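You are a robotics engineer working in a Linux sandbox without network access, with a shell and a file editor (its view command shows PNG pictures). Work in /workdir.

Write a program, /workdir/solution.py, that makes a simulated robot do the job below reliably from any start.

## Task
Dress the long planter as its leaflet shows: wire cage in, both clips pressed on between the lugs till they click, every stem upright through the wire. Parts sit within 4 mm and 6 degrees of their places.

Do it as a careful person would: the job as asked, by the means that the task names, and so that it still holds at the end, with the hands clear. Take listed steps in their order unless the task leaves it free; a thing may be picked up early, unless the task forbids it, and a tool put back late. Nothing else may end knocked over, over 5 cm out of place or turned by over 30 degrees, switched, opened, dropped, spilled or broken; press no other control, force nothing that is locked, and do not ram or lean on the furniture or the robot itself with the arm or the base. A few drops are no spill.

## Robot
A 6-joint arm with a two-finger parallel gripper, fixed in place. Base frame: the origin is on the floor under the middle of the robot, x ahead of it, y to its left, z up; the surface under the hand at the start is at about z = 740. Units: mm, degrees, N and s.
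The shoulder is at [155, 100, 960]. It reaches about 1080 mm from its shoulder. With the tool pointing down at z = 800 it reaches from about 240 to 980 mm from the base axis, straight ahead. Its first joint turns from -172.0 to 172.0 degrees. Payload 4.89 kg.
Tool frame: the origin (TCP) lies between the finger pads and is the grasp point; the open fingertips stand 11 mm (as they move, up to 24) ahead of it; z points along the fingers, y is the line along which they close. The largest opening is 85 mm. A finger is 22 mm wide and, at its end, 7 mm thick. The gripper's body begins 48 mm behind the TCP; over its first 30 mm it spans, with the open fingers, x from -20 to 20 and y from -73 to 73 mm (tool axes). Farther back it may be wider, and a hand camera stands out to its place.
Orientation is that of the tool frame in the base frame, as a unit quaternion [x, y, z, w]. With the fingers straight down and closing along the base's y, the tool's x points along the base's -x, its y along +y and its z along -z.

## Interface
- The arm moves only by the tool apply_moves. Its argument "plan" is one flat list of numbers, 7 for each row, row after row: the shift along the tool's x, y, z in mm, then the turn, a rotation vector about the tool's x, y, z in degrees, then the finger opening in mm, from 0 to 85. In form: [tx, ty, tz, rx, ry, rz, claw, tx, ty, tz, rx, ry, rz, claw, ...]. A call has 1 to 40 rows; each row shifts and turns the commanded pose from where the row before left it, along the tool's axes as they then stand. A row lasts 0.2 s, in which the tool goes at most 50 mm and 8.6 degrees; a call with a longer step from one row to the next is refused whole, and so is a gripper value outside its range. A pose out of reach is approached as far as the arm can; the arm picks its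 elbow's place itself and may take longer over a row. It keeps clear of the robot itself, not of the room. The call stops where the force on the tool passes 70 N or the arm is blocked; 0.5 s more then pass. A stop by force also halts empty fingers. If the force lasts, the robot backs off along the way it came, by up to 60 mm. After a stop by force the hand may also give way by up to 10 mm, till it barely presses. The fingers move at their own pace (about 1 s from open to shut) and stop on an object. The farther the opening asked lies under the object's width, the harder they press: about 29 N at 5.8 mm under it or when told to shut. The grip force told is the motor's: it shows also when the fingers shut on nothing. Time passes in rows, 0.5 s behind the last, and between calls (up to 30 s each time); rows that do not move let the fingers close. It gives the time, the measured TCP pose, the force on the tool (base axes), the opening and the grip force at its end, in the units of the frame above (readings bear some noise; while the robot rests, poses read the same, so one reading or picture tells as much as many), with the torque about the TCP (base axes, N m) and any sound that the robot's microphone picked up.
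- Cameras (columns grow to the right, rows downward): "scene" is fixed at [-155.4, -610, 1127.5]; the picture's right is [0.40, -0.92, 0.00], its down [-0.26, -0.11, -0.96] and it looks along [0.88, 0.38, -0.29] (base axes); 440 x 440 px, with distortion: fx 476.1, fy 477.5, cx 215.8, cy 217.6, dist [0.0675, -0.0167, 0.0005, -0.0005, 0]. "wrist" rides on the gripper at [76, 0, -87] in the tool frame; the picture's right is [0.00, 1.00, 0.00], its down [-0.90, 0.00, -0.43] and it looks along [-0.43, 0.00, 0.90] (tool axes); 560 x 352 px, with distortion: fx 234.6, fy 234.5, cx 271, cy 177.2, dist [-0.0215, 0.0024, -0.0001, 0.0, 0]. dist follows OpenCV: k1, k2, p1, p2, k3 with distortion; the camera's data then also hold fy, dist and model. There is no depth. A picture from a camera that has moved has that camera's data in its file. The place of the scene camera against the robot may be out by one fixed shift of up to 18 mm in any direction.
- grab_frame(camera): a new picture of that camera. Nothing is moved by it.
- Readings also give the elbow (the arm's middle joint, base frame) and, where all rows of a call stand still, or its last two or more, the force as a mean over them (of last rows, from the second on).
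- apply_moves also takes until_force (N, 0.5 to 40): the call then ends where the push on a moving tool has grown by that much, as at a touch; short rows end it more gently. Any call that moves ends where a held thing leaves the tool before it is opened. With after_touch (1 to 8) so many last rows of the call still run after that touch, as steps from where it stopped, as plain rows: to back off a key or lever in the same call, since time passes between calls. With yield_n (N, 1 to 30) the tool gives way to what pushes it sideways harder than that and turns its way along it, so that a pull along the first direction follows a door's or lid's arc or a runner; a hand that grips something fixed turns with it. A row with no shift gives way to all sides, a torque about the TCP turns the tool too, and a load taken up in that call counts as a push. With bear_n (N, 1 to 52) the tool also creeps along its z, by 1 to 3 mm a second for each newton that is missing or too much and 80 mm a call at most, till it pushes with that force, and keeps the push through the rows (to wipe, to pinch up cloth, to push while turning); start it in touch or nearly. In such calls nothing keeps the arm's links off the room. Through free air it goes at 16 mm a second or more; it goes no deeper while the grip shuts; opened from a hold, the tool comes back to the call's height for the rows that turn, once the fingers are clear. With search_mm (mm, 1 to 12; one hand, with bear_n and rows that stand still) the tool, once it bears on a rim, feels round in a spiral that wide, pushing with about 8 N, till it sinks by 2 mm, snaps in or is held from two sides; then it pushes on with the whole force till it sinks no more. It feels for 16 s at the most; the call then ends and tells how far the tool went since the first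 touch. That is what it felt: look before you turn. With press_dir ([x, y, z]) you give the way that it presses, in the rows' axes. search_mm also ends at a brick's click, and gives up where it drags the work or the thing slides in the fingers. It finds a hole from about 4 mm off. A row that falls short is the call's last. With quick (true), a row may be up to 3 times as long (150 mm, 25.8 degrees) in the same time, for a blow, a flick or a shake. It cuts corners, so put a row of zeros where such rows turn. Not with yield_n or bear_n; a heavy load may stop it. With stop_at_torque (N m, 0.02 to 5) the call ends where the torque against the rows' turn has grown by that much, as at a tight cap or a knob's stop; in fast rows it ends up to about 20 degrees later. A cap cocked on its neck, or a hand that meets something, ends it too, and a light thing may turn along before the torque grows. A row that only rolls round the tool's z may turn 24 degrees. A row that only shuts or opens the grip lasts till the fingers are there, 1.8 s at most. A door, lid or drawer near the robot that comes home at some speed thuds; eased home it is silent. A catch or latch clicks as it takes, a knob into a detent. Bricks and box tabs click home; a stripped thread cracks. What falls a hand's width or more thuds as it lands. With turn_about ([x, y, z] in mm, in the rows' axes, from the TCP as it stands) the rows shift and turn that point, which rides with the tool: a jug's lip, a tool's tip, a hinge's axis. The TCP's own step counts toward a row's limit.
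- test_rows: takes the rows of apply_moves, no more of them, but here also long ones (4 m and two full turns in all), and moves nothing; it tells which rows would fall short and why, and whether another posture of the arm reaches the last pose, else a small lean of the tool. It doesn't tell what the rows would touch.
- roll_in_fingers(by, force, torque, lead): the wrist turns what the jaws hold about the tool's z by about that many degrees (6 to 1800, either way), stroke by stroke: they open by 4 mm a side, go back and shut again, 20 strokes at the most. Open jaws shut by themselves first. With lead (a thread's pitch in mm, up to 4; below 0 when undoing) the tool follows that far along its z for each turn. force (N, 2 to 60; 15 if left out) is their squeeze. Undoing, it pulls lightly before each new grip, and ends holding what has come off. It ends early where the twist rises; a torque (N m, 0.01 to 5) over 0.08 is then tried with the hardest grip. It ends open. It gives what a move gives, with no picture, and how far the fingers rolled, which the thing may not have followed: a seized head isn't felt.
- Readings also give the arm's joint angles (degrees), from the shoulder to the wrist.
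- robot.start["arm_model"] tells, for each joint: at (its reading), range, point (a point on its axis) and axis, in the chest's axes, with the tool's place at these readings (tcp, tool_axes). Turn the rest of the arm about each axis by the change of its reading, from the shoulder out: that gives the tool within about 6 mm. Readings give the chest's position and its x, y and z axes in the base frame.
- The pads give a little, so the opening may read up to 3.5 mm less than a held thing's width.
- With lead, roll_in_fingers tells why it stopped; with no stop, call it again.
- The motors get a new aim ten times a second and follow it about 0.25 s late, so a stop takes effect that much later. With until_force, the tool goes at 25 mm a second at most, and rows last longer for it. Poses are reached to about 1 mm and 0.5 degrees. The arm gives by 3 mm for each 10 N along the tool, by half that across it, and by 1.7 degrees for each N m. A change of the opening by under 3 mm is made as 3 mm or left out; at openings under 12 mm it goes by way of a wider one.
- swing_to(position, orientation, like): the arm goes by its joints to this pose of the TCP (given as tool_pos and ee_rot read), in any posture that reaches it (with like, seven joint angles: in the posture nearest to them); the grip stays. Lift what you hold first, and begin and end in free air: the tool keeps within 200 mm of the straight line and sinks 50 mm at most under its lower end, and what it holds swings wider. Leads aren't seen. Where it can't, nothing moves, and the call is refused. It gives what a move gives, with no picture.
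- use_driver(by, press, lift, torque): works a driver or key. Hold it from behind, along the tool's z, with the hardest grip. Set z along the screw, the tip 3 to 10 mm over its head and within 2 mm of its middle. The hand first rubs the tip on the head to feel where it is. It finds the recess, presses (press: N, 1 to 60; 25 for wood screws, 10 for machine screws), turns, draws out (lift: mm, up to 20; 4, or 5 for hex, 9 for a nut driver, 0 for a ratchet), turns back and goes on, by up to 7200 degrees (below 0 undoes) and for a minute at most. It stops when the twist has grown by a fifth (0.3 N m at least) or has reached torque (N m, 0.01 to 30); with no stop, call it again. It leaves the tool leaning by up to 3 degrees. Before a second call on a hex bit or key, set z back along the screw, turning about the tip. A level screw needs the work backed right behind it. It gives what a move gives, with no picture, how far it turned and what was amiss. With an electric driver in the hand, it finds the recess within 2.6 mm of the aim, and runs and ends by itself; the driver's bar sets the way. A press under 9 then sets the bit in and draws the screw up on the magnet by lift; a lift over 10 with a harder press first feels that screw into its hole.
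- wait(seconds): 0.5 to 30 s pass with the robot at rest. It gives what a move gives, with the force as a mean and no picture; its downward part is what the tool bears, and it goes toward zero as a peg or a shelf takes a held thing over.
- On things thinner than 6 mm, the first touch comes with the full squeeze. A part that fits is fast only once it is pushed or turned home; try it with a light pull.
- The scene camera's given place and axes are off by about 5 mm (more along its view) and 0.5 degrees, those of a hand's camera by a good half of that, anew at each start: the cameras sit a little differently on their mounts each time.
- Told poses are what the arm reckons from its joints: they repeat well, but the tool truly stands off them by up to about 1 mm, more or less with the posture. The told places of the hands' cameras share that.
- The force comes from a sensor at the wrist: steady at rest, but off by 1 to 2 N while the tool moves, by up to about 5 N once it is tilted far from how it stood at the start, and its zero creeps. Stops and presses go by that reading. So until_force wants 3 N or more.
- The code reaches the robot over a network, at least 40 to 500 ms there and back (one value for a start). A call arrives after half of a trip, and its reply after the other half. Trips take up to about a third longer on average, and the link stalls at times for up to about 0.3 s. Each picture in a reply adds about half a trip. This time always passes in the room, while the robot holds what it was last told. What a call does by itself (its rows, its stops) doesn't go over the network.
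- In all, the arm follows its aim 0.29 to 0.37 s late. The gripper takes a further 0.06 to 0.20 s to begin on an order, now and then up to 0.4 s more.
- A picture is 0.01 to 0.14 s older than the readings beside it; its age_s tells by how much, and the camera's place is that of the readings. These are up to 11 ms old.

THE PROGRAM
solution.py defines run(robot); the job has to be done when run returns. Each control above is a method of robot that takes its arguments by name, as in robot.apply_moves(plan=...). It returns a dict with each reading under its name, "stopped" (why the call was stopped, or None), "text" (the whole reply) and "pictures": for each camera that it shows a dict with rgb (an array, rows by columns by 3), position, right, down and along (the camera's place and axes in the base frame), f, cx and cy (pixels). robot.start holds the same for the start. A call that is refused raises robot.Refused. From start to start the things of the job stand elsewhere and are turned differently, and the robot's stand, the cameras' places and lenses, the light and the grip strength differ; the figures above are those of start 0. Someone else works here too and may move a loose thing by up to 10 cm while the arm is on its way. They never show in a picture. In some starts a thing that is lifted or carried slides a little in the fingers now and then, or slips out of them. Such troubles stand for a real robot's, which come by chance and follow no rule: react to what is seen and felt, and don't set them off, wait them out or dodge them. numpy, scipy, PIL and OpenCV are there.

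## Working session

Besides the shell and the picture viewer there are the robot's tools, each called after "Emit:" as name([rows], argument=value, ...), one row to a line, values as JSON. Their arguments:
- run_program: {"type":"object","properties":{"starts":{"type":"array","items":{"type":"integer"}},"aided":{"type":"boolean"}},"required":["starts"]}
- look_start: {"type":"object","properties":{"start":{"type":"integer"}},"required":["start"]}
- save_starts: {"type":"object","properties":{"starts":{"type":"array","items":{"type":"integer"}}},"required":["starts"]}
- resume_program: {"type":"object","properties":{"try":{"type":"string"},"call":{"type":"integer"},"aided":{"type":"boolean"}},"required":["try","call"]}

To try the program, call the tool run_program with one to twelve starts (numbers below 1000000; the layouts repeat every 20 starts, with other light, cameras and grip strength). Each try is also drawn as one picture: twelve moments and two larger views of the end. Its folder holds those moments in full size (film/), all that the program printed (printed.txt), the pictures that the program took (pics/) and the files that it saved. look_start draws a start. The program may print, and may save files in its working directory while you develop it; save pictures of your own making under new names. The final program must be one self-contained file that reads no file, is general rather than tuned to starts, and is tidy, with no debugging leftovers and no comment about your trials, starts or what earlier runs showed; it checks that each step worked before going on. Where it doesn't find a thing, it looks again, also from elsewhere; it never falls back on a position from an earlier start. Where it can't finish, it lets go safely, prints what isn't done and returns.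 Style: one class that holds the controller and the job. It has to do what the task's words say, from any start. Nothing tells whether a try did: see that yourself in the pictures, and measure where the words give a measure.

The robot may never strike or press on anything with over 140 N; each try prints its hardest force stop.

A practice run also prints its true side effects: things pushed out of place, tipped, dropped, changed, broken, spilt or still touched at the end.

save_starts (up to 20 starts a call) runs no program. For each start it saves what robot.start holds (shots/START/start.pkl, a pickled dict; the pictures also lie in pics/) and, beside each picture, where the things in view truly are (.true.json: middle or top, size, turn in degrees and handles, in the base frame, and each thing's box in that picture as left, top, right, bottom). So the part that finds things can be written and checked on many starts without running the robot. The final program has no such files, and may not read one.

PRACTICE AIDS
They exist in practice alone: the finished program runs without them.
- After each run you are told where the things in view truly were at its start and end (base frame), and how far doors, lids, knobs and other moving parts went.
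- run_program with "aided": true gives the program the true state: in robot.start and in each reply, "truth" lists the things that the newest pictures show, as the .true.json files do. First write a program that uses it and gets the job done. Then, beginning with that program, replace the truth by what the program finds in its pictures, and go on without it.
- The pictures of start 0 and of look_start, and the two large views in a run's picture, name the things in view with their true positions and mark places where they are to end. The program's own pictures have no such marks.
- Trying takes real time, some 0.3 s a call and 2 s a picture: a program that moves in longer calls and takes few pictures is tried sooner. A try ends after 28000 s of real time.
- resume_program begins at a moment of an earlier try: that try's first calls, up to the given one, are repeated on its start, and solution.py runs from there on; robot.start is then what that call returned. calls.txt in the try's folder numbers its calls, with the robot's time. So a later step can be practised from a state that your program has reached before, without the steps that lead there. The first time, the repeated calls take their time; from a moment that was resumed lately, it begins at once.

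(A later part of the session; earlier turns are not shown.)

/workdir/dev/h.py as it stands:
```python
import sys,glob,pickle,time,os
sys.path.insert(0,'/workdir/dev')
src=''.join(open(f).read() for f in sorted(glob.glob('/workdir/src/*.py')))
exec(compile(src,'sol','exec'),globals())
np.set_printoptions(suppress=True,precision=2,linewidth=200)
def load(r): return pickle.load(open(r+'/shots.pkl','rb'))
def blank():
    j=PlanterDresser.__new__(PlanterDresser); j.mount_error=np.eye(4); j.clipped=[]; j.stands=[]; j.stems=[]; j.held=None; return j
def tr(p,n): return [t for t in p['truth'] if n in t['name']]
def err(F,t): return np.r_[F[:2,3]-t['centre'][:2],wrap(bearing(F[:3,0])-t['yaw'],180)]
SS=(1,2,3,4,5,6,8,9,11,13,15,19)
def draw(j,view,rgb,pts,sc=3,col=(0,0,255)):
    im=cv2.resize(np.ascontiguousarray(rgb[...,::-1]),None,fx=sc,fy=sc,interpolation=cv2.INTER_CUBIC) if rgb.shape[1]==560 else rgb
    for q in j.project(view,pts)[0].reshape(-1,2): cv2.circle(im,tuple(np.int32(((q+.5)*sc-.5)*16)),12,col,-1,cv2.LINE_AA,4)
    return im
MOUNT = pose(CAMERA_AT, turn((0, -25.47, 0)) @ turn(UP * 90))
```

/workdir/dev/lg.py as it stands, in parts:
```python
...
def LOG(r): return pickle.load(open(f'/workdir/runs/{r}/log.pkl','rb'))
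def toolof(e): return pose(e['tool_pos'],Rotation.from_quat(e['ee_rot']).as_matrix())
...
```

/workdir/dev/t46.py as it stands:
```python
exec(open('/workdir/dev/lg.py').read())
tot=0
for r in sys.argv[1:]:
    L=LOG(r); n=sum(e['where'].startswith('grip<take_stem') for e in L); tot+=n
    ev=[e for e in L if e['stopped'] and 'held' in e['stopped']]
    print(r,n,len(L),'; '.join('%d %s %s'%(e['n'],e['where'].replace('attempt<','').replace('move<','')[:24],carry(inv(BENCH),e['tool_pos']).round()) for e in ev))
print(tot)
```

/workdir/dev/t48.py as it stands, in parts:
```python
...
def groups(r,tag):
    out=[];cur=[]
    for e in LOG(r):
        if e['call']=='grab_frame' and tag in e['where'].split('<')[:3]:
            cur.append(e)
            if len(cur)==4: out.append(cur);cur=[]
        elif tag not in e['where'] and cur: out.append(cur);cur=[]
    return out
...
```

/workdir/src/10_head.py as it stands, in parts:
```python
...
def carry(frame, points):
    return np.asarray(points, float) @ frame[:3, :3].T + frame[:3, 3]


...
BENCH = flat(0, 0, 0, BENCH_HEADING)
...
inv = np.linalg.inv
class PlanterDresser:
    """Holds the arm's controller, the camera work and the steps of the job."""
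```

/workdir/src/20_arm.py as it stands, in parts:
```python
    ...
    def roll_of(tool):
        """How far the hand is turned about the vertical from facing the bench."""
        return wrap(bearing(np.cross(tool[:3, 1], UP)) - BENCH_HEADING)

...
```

```bash
cd /workdir && cat dev/lg.py; cat dev/wrap.py; cat src/55_stray.py
```

```text
exec(open('/workdir/dev/h.py').read())
import json
from PIL import Image
@functools.cache
def LOG(r): return pickle.load(open(f'/workdir/runs/{r}/log.pkl','rb'))
def toolof(e): return pose(e['tool_pos'],Rotation.from_quat(e['ee_rot']).as_matrix())
@functools.cache
def PICS(r):
    fs=sorted(glob.glob(f'/workdir/runs/{r}/pics/*_wrist.png'),key=lambda f:int(f.split('/')[-1].split('_')[0])); ns=[e['n'] for e in LOG(r) if e['call']=='grab_frame']
    return dict(zip(ns,fs[len(fs)-len(ns):]))
def pic(r,n):
    f=PICS(r)[n]
    d=json.load(open(f[:-3]+'json')); d['rgb']=np.array(Image.open(f).convert('RGB')); return d
def state(e):
    j=blank(); j.wires=j.cage_wires(); j.__dict__.update(pickle.loads(e['state'])); return j
def sheet(ims,cols,path='/workdir/v/a.png'):
    ims=list(ims); ims+= [np.zeros_like(ims[0])]*(-len(ims)%cols)
    cv2.imwrite(path,np.vstack([np.hstack(ims[i:i+cols]) for i in range(0,len(ims),cols)]))
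def label(im,t):
    im=np.ascontiguousarray(im); cv2.putText(im,t,(4,14),0,.5,(0,255,255),1,cv2.LINE_AA); return im
def show(items,sc=1,cols=3,crop=None):
    o=[]
    for r,n in items:
        im=pic(r,n)['rgb'][...,::-1]
        if crop: im=im[crop[1]:crop[3],crop[0]:crop[2]]
        o.append(label(cv2.resize(im,None,fx=sc,fy=sc,interpolation=cv2.INTER_CUBIC),f'{r} {n}'))
    sheet(o,cols)
def dump(r,a=0,b=9999,what=None):
    for e in LOG(r):
        if a<=e['n']<=b:
            o='%3d %-38s'%(e['n'],e['where'].replace('attempt<','').replace('move<','')[:38])
            if e['tool_pos']:
                T=toolof(e); o+=' uvz %6.1f %6.1f %6.1f r%4.0f s%3.0f F%s g%.1f %s %s'%(*carry(inv(BENCH),T[:3,3]),PlanterDresser.roll_of(T),180-tilt(T),np.round(e['force']).astype(int),e['finger_gap'],(e['stopped'] or '')[:60],''.join(e['heard']))
            if what and e['truth']:
                o+=' '+' '.join('%s y%d t%d'%(np.round(carry(inv(BENCH),t['centre'])).astype(int),t['yaw'],t['tilt']) for t in e['truth'] if what in t['name'])
            print(o)
if __name__=='__main__' and len(sys.argv)>1 and sys.argv[0].endswith('lg.py'):
    a=sys.argv
    if a[1]=='d': dump(a[2],int(a[3]),int(a[4]),a[5] if len(a)>5 else None)
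    if a[1]=='s': show([(x.split(':')[0],int(n)) for x in a[2].split() for n in x.split(':')[1].split(',')],float(a[3]),int(a[4]),eval(a[5]) if len(a)>5 else None)


import pickle, sys, traceback, time
CAP = 520
class Enough(BaseException): pass
class Spy:
    def __init__(s, robot):
        s.r = robot; s.start = robot.start; s.Refused = robot.Refused; s.log = []; s.job = None; s.t0 = time.time()
    def __getattr__(s, name):
        def call(**k):
            if len(s.log) >= CAP or time.time() - s.t0 > 2700: raise Enough()
            d = getattr(s.r, name)(**k)
            f = sys._getframe(1); names = []
            while f and f.f_code.co_name != 'run': names.append(f.f_code.co_name); f = f.f_back
            e = {x: d.get(x) for x in ('stopped', 'time_s', 'tool_pos', 'ee_rot', 'force', 'wrist_torque', 'finger_gap', 'truth')}
            e.update(n=len(s.log) + 1, call=name, where='<'.join(names), heard=[x for x in d['text'].split('\n') if 'heard' in x], opts={a: b for a, b in k.items() if a != 'plan'}, real=time.time() - s.t0)
            j = s.job
            if j: e['state'] = pickle.dumps({k: getattr(j, k) for k in 'mount_error planter cage spare stems stands clipped tool aim gap opening held astray'.split()})
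            s.log.append(e)
            return d
        return call
def run(robot):
    import builtins, io
    np.set_printoptions(suppress=True, precision=1, linewidth=200)
    spy = Spy(robot); job = PlanterDresser(spy); spy.job = job
    out = io.StringIO(); globals()['print'] = lambda *a, **k: builtins.print(*a, **k, file=out)
    try: job.run()
    except Enough: print('CAP')
    except Exception: print(traceback.format_exc()[-700:])
    finally:
        pickle.dump(spy.log, open('log.pkl', 'wb')); open('out.txt', 'w').write(out.getvalue())
        builtins.print(out.getvalue().strip().split('\n')[-1][-200:], len(spy.log), 'calls', job.reply['time_s'], 'cpu %.0f real %.0f' % (time.process_time(), time.time() - spy.t0))

    # ------------------------------------------------------------------ finding a fallen stem

    def unexplained(self, view, points):
        """Whether the picture shows these points, and no known stem before or behind them."""
        if "free" not in view.layers:
            view.layers["free"] = np.ones(view.log.shape[:2], np.uint8)
            for stem in self.stems:
                head = np.array(HEADS[stem.kind])
                heights = np.arange(0, head[-1, 0], 2.0)
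                pixels, scale = self.project(view, carry(stem.pose, heights[:, None] * UP))
                for pixel, radius in zip(pixels, scale[:, 0] * (np.interp(heights, *head.T, left=STEM_RADIUS) + 2)):
                    cv2.circle(view.layers["free"], pixel.round().astype(int).tolist(), int(radius) + 1, 0, -1)
        pixels = self.project(view, points)[0]
        free = ndimage.map_coordinates(view.layers["free"], np.moveaxis(pixels[..., ::-1], -1, 0), order=0)
        return free * self.in_sight(view, pixels)

    def agreed(self, views, points, ratings):
        """How well the pictures agree that a thing is at these points, given each one's ratings."""
        seen = np.array([self.unexplained(view, points) for view in views])
        return ((np.sqrt(ratings) * seen).sum(0) / np.maximum(seen.sum(0), 0.7 * len(views))) ** 2

    def stray_rating(self, views, points, tangents, blur):
        return self.agreed(views, points, [self.shaft_rating(view, points, tangents, blur) for view in views])

    def stray_lines(self, views, middle):
        """The poses of the best few pieces of shaft round `middle` that belong to no known stem."""
        y = carry(inv(BENCH), middle)[1]
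        grid = np.mgrid[BENCH_X[0] - 20:BENCH_X[1]:4, y - 150:y + 150:4, BENCH_Z + 3:BENCH_Z + 150:5]
        grid = carry(BENCH, np.moveaxis(grid, 0, -1))
        greens = [self.sample(view, "shaft", 1.0, pixels) - self.sample(view, "shaft", 4.0, pixels)
                  for view, pixels in ((view, self.project(view, grid)[0]) for view in views)]
        votes = self.agreed(views, grid, np.tanh(4 * np.maximum(greens, 0)))
        peaks = (votes == ndimage.maximum_filter(votes, 5)) & (votes > 0.01)
        axes = np.array([heading(yaw) * np.cos(rise) + UP * np.sin(rise) for rise in np.radians(np.arange(0, 89, 4))
                         for yaw in np.arange(0, 360, 4 / np.cos(rise))])
        lines = []
        for seed in grid[peaks][np.argsort(-votes[peaks])][:40]:
            points = seed + axes[:, None] * np.arange(-64, 65, 8)[:, None]
            ratings = self.stray_rating(views, points, axes[:, None], 1.2) * (points[..., 2] > BENCH_Z)
            ratings = ndimage.uniform_filter1d(np.sqrt(ratings), 11, mode="constant") ** 2
            axis, step = np.unravel_index(ratings.argmax(), ratings.shape)
            lines.append((ratings.max(), standing(points[axis, step], axes[axis], 0)))
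        best = []
        for score, line in sorted(lines, key=lambda item: -item[0]):
            if score > 0.05 and all(np.hypot(*(inv(other) @ line)[:2, 3]) > 20 for other in best):
                best.append(line)
                print("line %.2f" % score, carry(inv(BENCH), line[:3, 3]).round(), "t%d" % tilt(line), end=" ")  # debug
        return best[:3]

    def along_line(self, views, line, kind):
        """The likeliest pose of a stem of this kind on a line, and how well its shaft and its head show."""
        bare, (height, radius) = HEADS[kind][0][0], widest(kind)
        options = []
        for way in (line, line @ nudge([0, 0, 0, 180, 0, 0])):
            heights = np.arange(-bare - 20, bare, 1.0)
            profile = self.stray_rating(views, carry(way, heights[:, None] * UP), way[:3, 2], 1.0)
            for foot in range(20, bare + 21):
                stem = way @ pose(UP * heights[foot])
                shaft, beyond = profile[foot:foot + bare - 4].mean(), profile[foot - 20:foot].mean()
                head = np.mean([self.head_rating(view, stem, kind) or 0 for view in views])
                underside = carry(stem, UP * height)[2] - 0.6 * radius * np.hypot(*stem[:2, 2])
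                sunk = max(BENCH_Z - underside, BENCH_Z - 8 - stem[2, 3], 0)
                end = profile[foot:foot + 20].mean() - beyond
                worth = (shaft + 0.3 * end) / (profile.max() + 0.05) + 0.4 * head - 0.05 * sunk
                options.append((worth, stem, shaft, head))
        return max(options, key=lambda option: option[0])[1:]

    def measure_stray(self, kind, line):
        """Looks closely at a piece of shaft. Gives how well it shows as a stem of this kind, and that stem's pose."""
        views = []
        for roll, slant in ((-80, 30), (0, -5), (0, 35), (80, 30)):
            tool = self.viewpoint(line[:3, 3], BENCH_HEADING + roll, slant)
            if self.in_reach(tool) and self.clearance(tool, self.hand_points(85), []) > 20:
                self.travel(tool)
                views.append(self.snap())
        heights = np.arange(-40, 41, 2.0)
        for blurs in ((3.0, 2.0, 1.0), (1.0,)):
            seen = np.array([self.unexplained(view, carry(line, heights[:, None] * UP)) for view in views])
            line = self.fit_shaft(views, line, heights, seen, blurs)[0]
            stem, shaft, head = self.along_line(views, line, kind)
            half = HEADS[kind][0][0] / 2
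            line, heights = stem @ pose(UP * half), np.arange(3 - half, half - 5, 2.0)
        print("stray %.2f %.2f" % (shaft, head), carry(inv(BENCH), stem[:3, 3]).round(), (stem[:3, 2] @ BENCH[:3, :3] * 100).round())  # debug
        return shaft * head * (1.8 if kind == "sprig" else 1.0), stem

    def sweep_bench(self, near):
        """Pieces of unknown shafts, from one part of the bench after another, first near a point."""
        middles = [carry(BENCH, (np.mean(BENCH_X) - 30, np.mean(BENCH_Y) + y, BENCH_Z + 40)) for y in (-200, 0, 200)]
        for middle in sorted(middles, key=lambda middle: np.linalg.norm(middle - near)):
            views = [self.look(middle, BENCH_HEADING + roll, slant, 400)
                     for roll, slant in ((-80, 25), (-25, 5), (25, 25), (80, 20))]
            yield from self.stray_lines(views, middle)

    def find_stray(self, kind, near, expected):
        """The pose of a fallen stem of this kind, on the expected lines or anywhere on the bench, or None."""
        best, best_score = None, 0.06
        for line in itertools.chain(expected, self.sweep_bench(near)):
            score, stem = self.measure_stray(kind, line)
            if score > best_score:
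                best, best_score = stem, score
            if score > 0.135:
                break
        return best
```

```bash
cd /workdir && python3 dev/t46.py $(ls runs | grep -E '^(022|024|025)_' | while read r; do [ -f runs/$r/log.pkl ] && echo $r; done) 2>&1 | cut -c1-200; python3 dev/t60.py $(ls runs | grep -E '^(022|024|025)_' | while read r; do [ -f runs/$r/log.pkl ] && echo $r; done) 2>&1 | cut -c1-200; for r in runs/026_* runs/032_*; do echo $r $(grep -c "held" $r/printed.txt) $(grep -h "held" $r/printed.txt | cut -c1-60 | tr '\n' '|'); done
```

```text
022_start20 13 478 
022_start21 13 500 
022_start22 13 687 
022_start23 10 700 64 travel<set_clip<<lambda> [ 467.  422. 1008.]
022_start24 14 481 
022_start25 0 200 58 travel<set_clip<<lambda> [ 512.  359. 1008.]
022_start26 13 700 551 travel<set_stem<plant<pe [629. 153. 939.]
022_start27 13 461 
022_start28 16 595 
022_start29 0 128 58 travel<set_clip<<lambda> [ 497.  380. 1008.]
022_start30 13 483 
022_start31 13 700 
024_start22 13 468 
024_start23 15 526 
024_start25 16 750 
024_start26 14 532 
024_start29 13 735 218 feel<gauge_stem<set_stem [456. 218. 872.]
024_start31 13 464 
024_start32 14 487 
024_start33 14 502 
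024_start34 17 545 278 take_stem<plant<persist< [673. 427. 950.]
024_start35 13 750 176 travel<gauge_stem<set_st [461. 229. 923.]; 358 feel<gauge_stem<set_stem [461. 228. 862.]
024_start36 17 587 
024_start37 0 146 88 ferry<set_clip<<lambda>< [467. 149. 806.]
025_start40 24 750 514 feel<gauge_stem<set_stem [465. 212. 891.]
025_start41 14 750 
025_start42 0 142 
025_start43 9 750 
025_start44 26 750 665 ferry<gauge_stem<set_ste [490. 190. 913.]
025_start45 0 134 
025_start46 19 750 
025_start47 17 750 121 ferry<gauge_stem<set_ste [474. 227. 930.]; 575 feel<gauge_stem<set_stem [473. 225. 867.]
025_start48 14 750 
025_start49 28 750 469 ferry<put_down<persist<d [622. 196. 955.]
025_start50 16 750 
025_start51 9 750 
466
022_start26 551 travel<set_ste ? dt40.2 foot[654 166 835] r19 -> 0 [702 187 809] t21 fwd52 y3 11 [702 187 809] t21 fwd52 y3
024_start29 218 feel<gauge_ste ? dt8.8 foot[473 217 757] r-1 -> 0 [437 246 746] t81 fwd-37 y28 11 [438 245 746] t81 fwd-36 y27
024_start34 278 take_stem<plan ? dt2.0 foot[669 413 835] r-88 ->
024_start35 176 travel<gauge_s ? dt36.5 foot[478 229 789] r0 -> 0 [571 197 842] t102 fwd93 y-30 11 [569 202 827] t91 fwd91 y-26
024_start35 358 feel<gauge_ste ? dt8.9 foot[479 228 747] r1 -> 0 [564 180 801] t54 fwd84 y-50 11 [489 232 750] t84 fwd11 y3
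025_start40 514 feel<gauge_ste white dt8.9 foot[483 212 778] r0 -> 0 [426 202 744] t80 fwd-57 y-10 11 [426 202 744] t79 fwd-57 y-10
025_start44 665 ferry<gauge_st white dt7.6 foot[501 178 797] r-19 -> 0 [696  76 750] t84 fwd217 y-28 11 [696  76 750] t84 fwd217 y-28
025_start47 121 ferry<gauge_st dahlia dt6.7 foot[492 228 791] r0 -> 0 [480 105 752] t82 fwd-11 y-123 11 [480 104 752] t82 fwd-11 y-124
025_start47 575 feel<gauge_ste white dt11.2 foot[491 225 754] r0 -> 0 [499 228 750] t83 fwd7 y4 11 [499 227 750] t83 fwd7 y3
025_start49 469 ferry<put_down white dt5.3 foot[612 237 951] r-77 -> 0 [367  60  10] t84 fwd120 y-200 11 [367  60  10] t84 fwd120 y-200
runs/026_start52 0
runs/026_start53 0
runs/026_start54 0
runs/026_start55 0
runs/026_start56 0
runs/026_start57 0
runs/026_start58 0
runs/026_start59 0
runs/026_start60 0
runs/026_start61 0
runs/026_start62 0
runs/026_start63 0
runs/032_start83 2 the dahlia stem at 0, 0: the arm was stopped: stopped in row|the white stem at 22.5, -39: the arm was stopped: stopped in|
runs/032_start84 0
runs/032_start85 0
runs/032_start86 0
runs/032_start87 0
runs/032_start88 0
runs/032_start89 1 the white stem at -22.5, 39: the arm was stopped: stopped in|
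runs/032_start90 0
runs/032_start91 0
runs/032_start92 0
```

```bash
cd /workdir && cat > dev/t62.py <<'E'
exec(open('/workdir/dev/lg.py').read())
NM={'dahlia':'dahlia','orange':'orange','sprig':'sprig','white':'white','red':'red rose'}
for r in sys.argv[1:]:
    L=LOG(r)
    for i,e in enumerate(L):
        if e['call']!='wait': continue
        st=pickle.loads(L[i-1]['state']); h=st['held']; T=toolof(e); B=inv(BENCH)@T
        kind=getattr(st.get('astray'),'kind','?')
        S=B@h.hold; foot=S[:3,3]
        o='%s %d %s foot%s ax%s r%d'%(r[9:],e['n'],kind,np.round(foot).astype(int),np.round(S[:3,2]*10).astype(int),PlanterDresser.roll_of(T))
        seen=[]
        for k in range(i-1,min(i+16,len(L))):
            for t in L[k]['truth'] or []:
                if NM.get(kind,'') in t['name'] and t['tilt']>12 and 'clip' not in t['name']:
                    c=carry(inv(BENCH),t['centre'])
                    seen.append((k-i,c.round().astype(int),t['tilt']))
        print(o,'->',*(['%d %s t%d'%s for s in (seen[:2]+seen[-1:])]),sep=' ')
E
python3 dev/t62.py $(cd runs; ls -d 037_*)
```

```text
11 130 orange foot[528 309 789] ax[ 1 -3 10] r-75 -> -1 [439 122 747] t82 0 [439 122 747] t82 15 [439 122 747] t82
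11 205 sprig foot[528 289 776] ax[ 1 -3 10] r-74 -> -1 [552 187 751] t86 0 [552 187 751] t86 15 [552 187 751] t86
11 281 sprig foot[649  32 947] ax[-1  1 10] r-57 -> -1 [622  36 792] t82 0 [622  36 792] t82 15 [622  36 792] t82
11 348 white foot[676  39 943] ax[ 1  1 10] r-83 -> -1 [940 -86 517] t29 -1 [596  70 773] t64 15 [596  70 773] t64
3 96 dahlia foot[542 400 937] ax[ 1 -3 10] r-52 -> -1 [605 181 754] t83 0 [603 180 754] t83 15 [603 180 754] t83
3 209 orange foot[625 -31 885] ax[ 1  1 10] r0 -> -1 [566 -15 792] t83 0 [566 -15 792] t83 15 [566 -15 792] t83
3 407 sprig foot[632  14 936] ax[ 1  3 10] r18 -> -1 [643  43 788] t113 0 [643  43 788] t113 15 [643  43 788] t113
4 98 dahlia foot[541 279 778] ax[ 1 -3 10] r-74 -> -1 [540 301 753] t83 0 [540 301 753] t84 15 [540 301 753] t84
4 213 sprig foot[540 279 777] ax[ 1 -3 10] r-74 -> -1 [538 145 751] t86 0 [538 145 751] t86 15 [538 145 751] t86
4 281 sprig foot[681 -38 872] ax[ 1  1 10] r-31 -> -1 [752 -61 784] t129 0 [ 862 -576   13] t86 15 [ 859 -582   11] t86
43 108 dahlia foot[539 277 777] ax[ 1 -3 10] r-74 -> -1 [269 390  23] t89 0 [342 545  14] t83 15 [342 545  14] t83
43 272 orange foot[538 160 776] ax[ 1  3 10] r74 -> -1 [545 168 750] t85 0 [545 168 750] t85 15 [545 168 750] t85
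43 346 sprig foot[537 159 777] ax[ 1  3 10] r74 -> -1 [556 243 751] t86 0 [556 243 751] t86 15 [556 243 751] t86
43 430 white foot[498 276 776] ax[ 1 -3 10] r-74 -> -1 [503 297 750] t84 0 [504 298 750] t84 15 [504 298 750] t84
43 480 white foot[498 361 810] ax[ 1 -3 10] r-74 -> -1 [366 262 411] t120 0 [375 197  10] t84 15 [375 197  10] t84
49 189 sprig foot[611 441 930] ax[ 1 -3 10] r-44 -> -1 [605 420 797] t118 0 [600 416 796] t119 15 [600 416 796] t119
50 144 orange foot[531  97 836] ax[ 1  3 10] r75 -> -1 [528  54 753] t86 0 [528  52 750] t85 15 [528  52 750] t85
50 194 sprig foot[637 470 892] ax[ 1 -2 10] r-29 -> -1 [684 462 803] t74 0 [684 462 803] t74 15 [684 462 803] t74
50 288 sprig foot[531 165 775] ax[1 3 9] r75 -> -1 [488 178 746] t87 0 [488 178 746] t87 15 [488 178 746] t87
50 434 white foot[598  83 839] ax[ 0  1 10] r2 -> -1 [956 349 750] t84 -1 [767  95 750] t85 15 [767  95 749] t85
56 96 dahlia foot[540 398 799] ax[ 1 -3 10] r-60 -> -1 [596 302 836] t166 0 [588 295 836] t167 15 [588 295 836] t167
56 263 orange foot[521 278 777] ax[ 1 -3  9] r-74 -> -1 [454 130 751] t86 0 [448 129 746] t83 15 [448 129 746] t83
56 387 white foot[600 374 813] ax[ 1 -1 10] r-24 -> -1 [673 421 804] t142 0 [668 381 812] t176 15 [668 381 812] t176
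56 479 white foot[523 143 789] ax[ 1  3 10] r75 -> -1 [668 381 812] t176 -1 [524  30 750] t84 15 [524  30 750] t84
57 120 orange foot[518 274 777] ax[ 1 -3 10] r-75 -> -1 [347 152 120] t125 0 [175 211  11] t85 15 [175 211  11] t85
57 369 sprig foot[517 366 884] ax[ 1 -3 10] r-74 -> -1 [604 192 749] t86 0 [604 192 749] t86 15 [604 192 749] t86
58 96 dahlia foot[548 414 930] ax[ 1 -3 10] r-47 -> -1 [612 356 855] t137 0 [612 356 855] t137 15 [612 356 855] t137
58 410 orange foot[595  36 927] ax[ 1  3 10] r48 -> -1 [518  71 753] t86 0 [518  71 750] t85 15 [518  71 750] t85
9 151 orange foot[525 316 789] ax[ 1 -3 10] r-74 -> -1 [508 339 752] t85 0 [512 346 749] t85 15 [512 346 749] t85
9 234 sprig foot[628 456 902] ax[ 1 -3 10] r-35 -> -1 [664 441 812] t74 0 [664 441 812] t74 15 [664 441 812] t74
9 339 sprig foot[549  53 913] ax[ 1  2 10] r61 -> -1 [563 130 796] t56 0 [563 130 796] t56 15 [563 130 796] t56
9 389 white foot[581  68 786] ax[ 1  1 10] r32 -> -1 [536 103 750] t84 0 [540 107 750] t84 15 [540 107 750] t84
9 482 white foot[634  19 927] ax[ 2  2 10] r-89 -> -1 [793 157 811] t164 0 [795 165 812] t176 15 [795 165 812] t176
```

```bash
cd /workdir && cat runs/037_start56/out.txt | cut -c1-260; grep -oh "slid [-0-9.]*" runs/037_*/out.txt | awk '{printf "%s ", $2}'; grep -c "foot unseen" runs/037_*/out.txt | tr '\n' ' '
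```

```text
find planter 0.74 2.1
find cage 0.47 1.0
planter 0.62 0.2
cage hold [-0.5 -0.  -0.1 -0.1  0.2 -0.1] 0.72
cage z 0.8
find planter 0.79 0.3
cage [-0.2 -1.   5.5]
stems drsrwworrsoww
find planter 0.79 0.3
find clip 0.74 2.5
[0.61 0.5 0.66] (0,0) 1.2 pressed 1 -2.7 [-1.4  1.2  3.2]
find planter 0.76 0.2
find clip 0.70 5.3
[0.61 0.6 0.59] (0,0) 5.8 pressed 1 -2.3 [ 0.3 -4.5  2.3]
find planter 0.85 0.5
d (45, 130) room 20 
DROP dahlia at 14/25 [540. 398. 799.] the dahlia stem at 0, 0: the arm was stopped: forced drop
line 0.58 [593. 288. 886.] t13 line 0.13 [614. 274. 875.] t41 line 0.09 [611. 277. 781.] t5 line 0.08 [560. 308. 876.] t81 line 0.07 [579. 323. 815.] t13 line 0.06 [644. 265. 796.] t13 line 0.05 [662. 257. 759.] t62 stray 0.52 0.22 [599. 279. 931.] [-13.  17. 
stray 0.09 0.00 [523. 287. 950.] [ 78.  -1. -63.]
stray 0.07 0.00 [601. 299. 916.] [  8. -14. -99.]
line 0.49 [593. 288. 886.] t13 line 0.12 [664. 103. 820.] t86 line 0.09 [603. 265. 895.] t33 line 0.08 [618. 302. 883.] t50 line 0.08 [596. 346. 798.] t18 line 0.08 [666. 349. 787.] t37 line 0.07 [611. 216. 781.] t18 line 0.07 [668. 111. 860.] t86 line 0.06 [6
stray 0.09 0.00 [714. 109. 834.] [-100.   -9.    3.]
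stray 0.12 0.00 [596. 289. 936.] [  8. -51. -86.]
line 0.07 [676. 114. 823.] t89 line 0.07 [672.  99. 850.] t82 stray 0.12 0.00 [718. 117. 820.] [-100.   -8.    1.]
stray 0.10 0.00 [714. 108. 835.] [-99.  -9.   9.]
d (95, 95) room 15 the dahlia stem at 0, 0: the fallen stem has to be laid down first
stray 0.45 0.84 [488. 292. 743.] [ 22. -97.  11.]
d (45, 130) room 10 slid -1.6 gauge 2.1 [ 1.8 -0.8] [0.46 3.1 0.43] room 19 0/0 find planter 0.78 2.7
slid 0.1 gauge 2.0 [1.8 0.2] [0.46 0.2 0.54] room 19 0/0 [-0.5  0.9  0.2] [0.34 0.2 0.61] => d 4 [-2.1  1.2] 5.2 -69 False
reset True 19 d (45, 130) room 19 [-0.3  0.1  0.8] [0.34 0.5 0.58] => d 2 [-0.7 -1.7] 2.6 -72 True
o (45, 126) room 20 
DROP orange at 24/26 [521. 278. 777.] the orange stem at 45, 0: the arm was stopped: forced drop
line 0.35 [427. 124. 745.] t86 line 0.21 [668. 224. 826.] t5 line 0.14 [672. 103. 825.] t86 line 0.07 [681. 202. 803.] t21 line 0.07 [694. 232. 818.] t50 line 0.06 [685. 140. 811.] t21 line 0.06 [705. 237. 769.] t30 line 0.05 [690. 116. 778.] t21 stray 0.38 0.
o (55, 130) room 6 slid -2.3 gauge 1.2 [ 0.2 -0.2] [0.43 0.6 0.48] room 3 0/4 [ 0.1 -0.2  0.8] [0.32 0.3 0.60] => o 2 [-1.5 -1.2] 3.4 -63 True
o (45, 126) room 10 slid 0.9 gauge 1.2 [0.5 0.2] [0.43 0.5 0.70] room 16 120/4 [ 0.3 -0.1  0.8] [0.31 0.3 0.65] => o 2 [-0.6 -2.1] 2.3 -81 True
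s (45, 124) room 21 slid 0.6 gauge 1.7 [1.2 0.2] [0.36 1.0 0.55] room 7 0/0 [-0.3  0.7  0.3] [0.38 0.6 0.63] => s 2 [-3.  -0.8] 4.3 -47 True
s (35, 119) room 4 slid 0.8 gauge 1.0 [ 1.5 -2. ] [0.40 0.9 0.60] room 6 0/0 [ 0.5 -1.1  0.9] [0.37 0.3 0.64] => s 2 [ 1.3 -2.9] 1.9 -133 True
w (45, 103) room 21 
DROP white at 22/38 [600. 374. 813.] the white stem at 22.5, 39: the arm was stopped: forced drop
line 0.38 [669. 381. 841.] t5 line 0.07 [685. 348. 806.] t18 line 0.07 [643. 378. 830.] t18 line 0.07 [690. 387. 831.] t62 line 0.06 [689. 385. 781.] t74 line 0.06 [709. 303. 771.] t41 line 0.05 [650. 364. 874.] t29 stray 0.44 0.68 [665. 381. 784.] [  7.   2. 
w (45, 103) room 17 gap 0.0
the white stem at 22.5, 39: the fingers missed the stem
w (55, 110) room 18 gap 0.0
the white stem at 22.5, 39: the fingers missed the stem
w (65, 114) room 19 gap 0.0
the white stem at 22.5, 39: the fingers missed the stem
w (45, 103) room 16 gap 0.0
the white stem at 22.5, 39: the fingers missed the stem
w (45, 103) room 20 slid 0.8 gauge 1.9 [2.2 0.5] [0.39 1.0 0.58] room -3 60/8 [-1.2 -0.8  0.6] [0.33 0.5 0.61] => w 2 [-1.4 -0.6] 4.2 71 True
w (45, 103) room 10 
DROP white at 33/38 [522. 143. 789.] the white stem at 22.5, -39: the arm was stopped: forced drop
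line 0.22 [538.  50. 753.] t78 line 0.15 [668. 103. 823.] t90 line 0.14 [663. 375. 832.] t29 line 0.07 [635. 346. 856.] t46 line 0.06 [628.  98. 857.] t13 line 0.06 [494.  71. 891.] t18 line 0.06 [659. 110. 856.] t70 line 0.05 [559.  72. 859.] t13 line 0.05 [6
w (65, 114) room 8 slid -2.1 foot unseen [0.36 0.2 0.46] room 12 240/4 [-0.2  0.4  0.9] [0.32 0.1 0.62] => w 2 [-0.9 -1.5] 2.3 -58 True
CAP
1.9 -3.9 1.4 -1.6 -3.7 -1.6 1.9 0.9 -1.0 -0.1 0.8 1.9 -2.5 1.4 0.9 0.0 1.2 -0.3 1.5 -0.8 -3.0 0.8 0.7 0.6 1.7 1.4 -0.9 -1.5 -1.1 0.5 1.2 -1.8 -1.6 0.1 -2.3 0.9 0.6 0.8 0.8 -2.1 2.7 1.8 1.0 -2.4 0.8 -1.7 0.9 3.7 -1.8 -0.3 1.3 -3.1 -3.3 -3.6 1.4 -19.4 runs/037_start11/out.txt:2 runs/037_start3/out.txt:2 runs/037_start4/out.txt:1 runs/037_start43/out.txt:0 runs/037_start49/out.txt:0 runs/037_start50/out.txt:0 runs/037_start56/out.txt:1 runs/037_start57/out.txt:0 runs/037_start58/out.txt:0 runs/037_start9/out.txt:3 
```

```bash
cd /workdir && for s in 57 49 3 58; do echo "== $s"; python3 - <<E
t=open('runs/037_start$s/out.txt').read()
import re
t=re.sub(r'line [0-9.]+ \[[^]]*\] t\d+ ','l ',t)
i=[m.start() for m in re.finditer('DROP',t)]
k={57:1,49:0,3:1,58:1}[$s]
print('\n'.join(x[:170] for x in t[i[k]:].split('\n'))[:2300])
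E
done
```

```text
== 57
DROP sprig at 12/23 [517. 366. 884.] the sprig stem at 90, 0: the arm was stopped: forced drop
l l stray 0.20 0.93 [597. 290. 743.] [ 10. -99.   6.]
the sprig stem at 90, 0: there is no room for the hand
stray 0.21 0.93 [597. 290. 743.] [  9. -99.   7.]
the sprig stem at 90, 0: there is no room for the hand
stray 0.21 0.93 [597. 290. 742.] [  9. -99.   7.]
the sprig stem at 90, 0: there is no room for the hand
stray 0.21 0.94 [597. 290. 743.] [  9. -99.   7.]
the sprig stem at 90, 0: there is no room for the hand
s (35, 119) room 4 slid 1.0 gauge 0.8 [ 1.8 -1.2] [0.39 0.6 0.58] room 6 0/0 [ 0.3 -0.8  0.5] [0.35 0.5 0.58] => s 2 [ 0.2 -1.2] 3.2 -89 True
stems doswrwrrwrw
l l l l l l l stray 0.22 0.97 [597. 290. 743.] [ 10. -99.   7.]
the sprig stem at -90, 0: there is no room for the hand
stray 0.21 0.93 [597. 291. 743.] [  9. -99.   7.]
the sprig stem at -90, 0: there is no room for the hand
stray 0.21 0.96 [597. 291. 742.] [  9. -99.   7.]
the sprig stem at -90, 0: there is no room for the hand
stray 0.21 0.93 [597. 290. 742.] [ 10. -99.   7.]
the sprig stem at -90, 0: there is no room for the hand
CAP

== 49
DROP sprig at 7/25 [611. 441. 929.] the sprig stem at -90, 0: the arm was stopped: forced drop
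l l l l l stray 0.02 0.24 [645. 264. 896.] [ 61. -20. -76.]
stray 0.01 0.00 [589. 350. 743.] [-14.  20.  97.]
stray 0.04 0.37 [674. 312. 904.] [ 58.   2. -81.]
l l l l l l l l l l l l stray 0.15 0.28 [632. 150. 821.] [18. 98.  5.]
stray 0.04 0.15 [748. 159. 737.] [-56.   1.  83.]
stray 0.02 0.25 [745. 348. 749.] [-29. -30.  91.]
l l l l l l l l stray 0.09 0.00 [727. 102. 819.] [-98.  19.   0.]
stray 0.11 0.37 [635. 152. 808.] [20. 98. -2.]
stray 0.07 0.21 [649. 134. 733.] [-11.  46.  88.]
s (80, 95) room -2 gap 16.0
the sprig stem at -90, 0: the fingers missed the stem
stray 0.13 0.31 [632. 149. 822.] [19. 98.  4.]
l l l l l l l l l l l stray 0.18 0.31 [632. 149. 821.] [19. 98.  3.]
stray 0.04 0.00 [671. 202. 759.] [-27. -35.  90.]
stray 0.12 0.00 [643. 117. 792.] [ 97. -18. -16.]
l l l l stray 0.08 0.13 [668. 268. 767.] [-22.   5.  97.]
stray 0.01 0.00 [584. 350. 754.] [-24.  19.  95.]
stray 0.11 0.38 [607. 504. 844.] [ -6. -87. -50.]
l l l l l stray 0.09 0.00 [629. 121. 819.] [ 98. -19.  -0.]
stray 0.06 0.03 [646. 164. 767.] [  1.   1. 100.]
stray 0.03 0.28 [615. 101. 858.] [ 62.  31. -72.]
s (60, 70) room -2 gap 16.0
the sprig stem at -90, 0: the fingers missed the stem
stray 0.12 0.28 [631. 144. 822.] [18. 98.  4.]
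l l l l l l l l l stray 0.18 0.32 [634. 159. 821.] [19. 98.  3.]
stray 0.11 0.01 [714. 105. 778.] [-54.  -0.  84.]
stray 0.06 0.34 [647. 254. 907.] [ 57.   1. -82.]
l l l l l l stray 0.02 0.00 [671. 253. 837.] [-42.  28.  86.]
stray 0.03 0.26 [627. 291. 871.] [ 52. -27. -81.]
stray 0.07 0.24 [649. 316. 890.] [ 19. -19. -96.]
l l l l stray 0.05 0.13 [619. 157. 890.] [ 24.  13. -96.]
stray 0.02 0.07 [641. 129. 801.] [-29. -40.  87.]
stray 0.08 0.00 [632. 120. 819.] [ 98. -19.  -1.]
s (95, 95) room -2 gap 16.4
the sprig stem at -90, 0: the fingers missed the stem
stray 0.13 0.26 [636. 170. 823.] [19. 98.  3.]
CAP

== 3
DROP orange at 2/28 [625. -30. 884.] the orange stem at -45, 0: the arm was stopped: forced drop
l l l l l l l stray 0.32 0.72 [484. -35. 783.] [96. 24. 12.]
o (130, 25) room 17 the orange stem at -45, 0: the fallen stem has to be laid down first
the orange stem at -45, 0: the arm fell short of a pose
stems dosrwwrsrwrw
l l l l l l stray 0.07 0.00 [666.  89. 819.] [97. 21.  9.]
stray 0.01 0.01 [759.  96. 844.] [-97. -24.  -3.]
stray 0.07 0.01 [666. 125. 810.] [ -9. -48.  87.]
l l l l l l l l l l l l l stray 0.19 0.00 [624. 301. 820.] [ 21. -98.  -1.]
stray 0.04 0.00 [740. 101. 855.] [-98. -21.   6.]
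stray 0.08 0.29 [756. 266. 784.] [-53. -27.  80.]
l l l l stray 0.06 0.14 [718. 318. 821.] [ 23. -97.  -2.]
stray 0.10 0.00 [677. 267. 888.] [ 55.   1. -83.]
stray 0.02 0.00 [615. 327. 905.] [ 15. -59. -79.]
s (45, 124) room 21 slid 1.9 gauge 1.8 [3.  0.2] [0.40 0.6 0.35] room 9 0/0 [-0.3 -0.6  1.1] [0.39 0.3 0.58] => s 2 [-0.3 -0.7] 3.0 -77 True
s (35, 119) room 9 
DROP sprig at 9/30 [632.  14. 936.] the sprig stem at -90, 0: the arm was stopped: forced drop
l l l l l l stray 0.16 0.68 [622. 301. 819.] [ 22. -97.   1.]
s (90, 70) room -1 gap 16.0
the sprig stem at -90, 0: the fingers missed the stem
stray 0.13 0.51 [623. 298. 820.] [ 22. -98.   0.]
l l l l l l l l l l stray 0.06 0.49 [670.  77. 817.] [-23.  95.  23.]
stray 0.13 0.51 [623. 298. 820.] [ 22. -98.  -0.]
stray 0.10 0.18 [733. 290. 775.] [ -4. -53.  85.]
l l l stray 0.14 0.37 [719. 318. 819.] [ 22. -97.  -1.]
stray 0.02 0.43 [602. 272. 940.] [ 26. -16. -95.]
stray 0.06 0.46 [635. 274. 950.] [ 58.   0. -81.]
l l l l l l l l l l l stray 0.06 0.51 [629. 149. 935.] [ 25. -12. -96.]
CAP

== 58
DROP orange at 9/26 [596.  36. 928.] the orange stem at 45, 0: the arm was stopped: forced drop
l l l l l l l l l stray 0.39 0.94 [431.  69. 743.] [100.   2.   9.]
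o (80, 95) room 7 the orange stem at 45, 0: the fallen stem has to be laid down first
stray 0.39 0.93 [519. 290. 742.] [ -4. -99.   9.]
o (45, 126) room 7 slid -1.7 gauge 1.7 [0.8 0.2] [0.34 1.1 0.44] room 10 0/4 [-0.7  0.7  1.3] [0.29 0.7 0.56] => o 2 [ 0.1 -1.3] 2.8 -81 True
s (45, 124) room 21 slid 0.9 gauge 1.6 [1.2 0.2] [0.32 0.7 0.58] room 9 120/8 [ 0.1 -1.   0.6] [0.32 0.8 0.58] => s 4 [ 0.4 -4. ] 1.2 -125 False
reset True 9 s (45, 124) room 9 [0.6 0.2 0.1] [0.32 0.3 0.60] => s 2 [-0.7  0. ] 4.1 -88 True
s (35, 119) room 8 
DROP sprig at 17/26 [538.  62. 789.] CAP
```

```bash
cd /workdir && python3 - <<'E'
import re,glob
v=[]
for f in sorted(glob.glob('runs/02[245]_*/out.txt')):
    t=open(f).read()
    for m in re.finditer(r'slid ([-0-9.]+) gauge [0-9.]+ \[\s*([-0-9.]+)\s+([-0-9.]+)\s*\]',t):
        v.append((f[5:16],)+tuple(map(float,m.groups())))
import numpy as np
a=np.array([x[1:] for x in v]); print(len(a), np.median(a,0), a[np.abs(a).max(1)<3].std(0))
for x in v:
    if abs(x[1])>3 or abs(x[2])>4: print(x,end=' ')
E
grep -n "spare" src/70_fit.py; grep -n "def bring" -A6 src/70_fit.py; cat dev/t61.py; cat dev/h.py
```

```text
29:                self.spare = cage
107:        self.spare = self.spare if tried else cage
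146:        depth = carry(inv(BENCH), self.spare[:3, 3])[0] - BENCH_X[0]
147:        return shifted(self.spare, BENCH[:3, 0] * (CLIP_HALF[0] + 20 - depth)) @ flat(0, 0, 0, yaw)
206:        to_free_spot = BENCH[:3, 1] * (BENCH[:3, 1] @ (self.spare - self.tool)[:3, 3])
69:    def bring(self, frame):
70-        """The tool's pose that brings the held thing to this one."""
71-        return frame @ inv(self.held.hold)
72-
73-    def height_over(self, frame):
74-        return (inv(frame) @ self.tool @ self.held.hold)[2, 3]
75-
exec(open('/workdir/dev/lg.py').read())
rows=[]
for r in sys.argv[1:]:
    L=LOG(r)
    for i,e in enumerate(L):
        if 'ferry<gauge_stem' in e['where'] and 'ferry<gauge_stem' not in L[i-1]['where']:
            j=state(e); got=[]
            j.move=lambda *g,pace=0: got.extend(g)
            try: spot=j.on_free_spot()
            except RuntimeError: print(r,e['n'],'NO SPOT'); continue
            t0=time.time(); j.carry_to(spot@pose(UP*38)); dt=time.time()-t0
            B=[inv(BENCH)@g@j.held.hold for g in got]; pts,bl=j.bulk(),j.obstacles()
            room=min(j.clearance(g,pts,bl) for g in got[1:-1]); out=sum(not j.in_reach(g) for g in got)
            land=np.array([b[:2,3]+unit(b[:2,2])*170 for b in B if tilt(b)>4]); off=((land[:,0]<440)|(land[:,1]<-70)|(land[:,1]>510)).sum()
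            up=sum(tilt(b)<8 for b in B)
            rows.append((len(got),room,out,max(b[2,3] for b in B)-740,off,up,*B[-1][:2,3],j.roll_of(got[-1]),dt))
            if len(sys.argv)<4 or out or off or room<8: print(r,e['n'],j.astray.kind,B[0][:3,3].round(),'r%d'%j.roll_of(j.tool),np.round(rows[-1]).astype(int), 'z',[int(b[2,3]-740) for b in B[::2]])
R=np.array(rows); print(len(R)); print('mean',R.mean(0)); print('min',R.min(0)); print('max',R.max(0))
import sys,glob,pickle,time,os
sys.path.insert(0,'/workdir/dev')
src=''.join(open(f).read() for f in sorted(glob.glob('/workdir/src/*.py')))
exec(compile(src,'sol','exec'),globals())
np.set_printoptions(suppress=True,precision=2,linewidth=200)
def load(r): return pickle.load(open(r+'/shots.pkl','rb'))
def blank():
    j=PlanterDresser.__new__(PlanterDresser); j.mount_error=np.eye(4); j.clipped=[]; j.stands=[]; j.stems=[]; j.held=None; return j
def tr(p,n): return [t for t in p['truth'] if n in t['name']]
def err(F,t): return np.r_[F[:2,3]-t['centre'][:2],wrap(bearing(F[:3,0])-t['yaw'],180)]
SS=(1,2,3,4,5,6,8,9,11,13,15,19)
def draw(j,view,rgb,pts,sc=3,col=(0,0,255)):
    im=cv2.resize(np.ascontiguousarray(rgb[...,::-1]),None,fx=sc,fy=sc,interpolation=cv2.INTER_CUBIC) if rgb.shape[1]==560 else rgb
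    for q in j.project(view,pts)[0].reshape(-1,2): cv2.circle(im,tuple(np.int32(((q+.5)*sc-.5)*16)),12,col,-1,cv2.LINE_AA,4)
    return im
MOUNT = pose(CAMERA_AT, turn((0, -25.47, 0)) @ turn(UP * 90))
numpy/_core/fromnumeric.py:3860: RuntimeWarning: Mean of empty slice.
  return _methods._mean(a, axis=axis, dtype=dtype,
numpy/_core/_methods.py:144: RuntimeWarning: invalid value encountered in scalar divide
  ret = ret.dtype.type(ret / rcount)
Traceback (most recent call last):
  File "<stdin>", line 8, in <module>
numpy.exceptions.AxisError: axis 1 is out of bounds for array of dimension 1
```

```bash
cd /workdir && grep -h -o "room [-0-9]* .\{0,50\}gauge.\{0,30\}" runs/025_start48/out.txt | head -3; python3 - <<'E'
import re,glob
import numpy as np
v=[]
for f in sorted(glob.glob('runs/02[245]_*/out.txt')):
    t=open(f).read()
    for m in re.finditer(r'slid ([-0-9.]+)[^\n]{0,30}?\[\s*([-0-9.]+)\s+([-0-9.]+)\s*\]',t):
        v.append((f[5:16],)+tuple(map(float,m.groups())))
print(len(v))
if v:
  a=np.array([x[1:] for x in v]); print(len(a), np.median(a,0), a[np.abs(a).max(1)<3].std(0))
  for x in v:
    if abs(x[1])>3 or abs(x[2])>4: print(x,end=' ')
E
```

```text
room 7 gauge 1.0 [41.5 -1.2] 0.1 [0.00 0.0
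room 10 gauge 1.2 [-1.   0.2] 2.6 
room 24 gauge 1.1 [-1.8 -0.8] 1.8 [0.30 0.6
0
```

```bash
cd /workdir && grep -n '"gauge' src_025/*.py src_024/*.py| cut -c1-220; python3 - <<'E'
import re,glob
import numpy as np
v=[]
for f in sorted(glob.glob('runs/02[245]_*/out.txt')):
    t=open(f).read()
    for m in re.finditer(r'gauge ([0-9.]+) \[\s*([-0-9.]+)\s+([-0-9.]+)\s*\] ([-0-9.]+)',t):
        v.append((f[5:7]+f[13:16],)+tuple(map(float,m.groups())))
print(len(v))
a=np.array([x[1:] for x in v]); print(len(a), np.median(a,0), a[np.abs(a[:,1:]).max(1)<3].std(0))
for x in v:
    if abs(x[2])>4.5 or abs(x[4])>4.5: print(*x,end=' | ')
E
```

```text
src_025/80_plant.py:128:        print("gauge %.1f" % ratings.max(), offset[:2], "%.1f" % (foot - before[:3, 3])[2], end=" ")  # debug
src_024/80_plant.py:97:        print("gauge %.1f" % ratings.max(), offset[:2], "%.1f" % (foot - before[:3, 3])[2], end=" ")  # debug
400
400 [ 1.4  0.8 -0.2 -0.3] [0.21845375 1.03843177 0.8047726  0.56851786]
02t23 1.1 -37.8 -0.5 -0.5 | 02t23 1.1 -38.5 -1.2 -0.4 | 02t26 1.6 -34.5 1.0 -6.6 | 02t25 1.3 3.0 -0.8 13.5 | 02t25 1.0 13.5 -0.5 -0.1 | 02t25 1.0 -12.8 -1.0 -0.6 | 02t25 1.0 14.0 -0.5 -0.4 | 02t25 0.9 -13.8 -0.5 -1.1 | 02t25 1.4 8.8 -2.2 -0.1 | 02t25 1.3 -8.2 0.2 -0.2 | 02t29 1.4 1.8 0.5 5.9 | 02t34 1.2 2.2 1.0 8.3 | 02t35 1.2 5.5 0.0 3.5 | 02t40 1.4 1.8 0.8 9.0 | 02t41 1.1 -18.0 -0.5 1.1 | 02t47 1.0 21.0 -0.5 1.6 | 02t47 1.1 41.5 0.5 -0.8 | 02t48 1.0 41.5 -1.2 0.1 | 02t49 1.2 -38.2 -0.8 -0.1 | 02t49 1.4 2.8 1.5 5.0 | 02t50 1.0 -23.2 0.2 0.6 | 
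```

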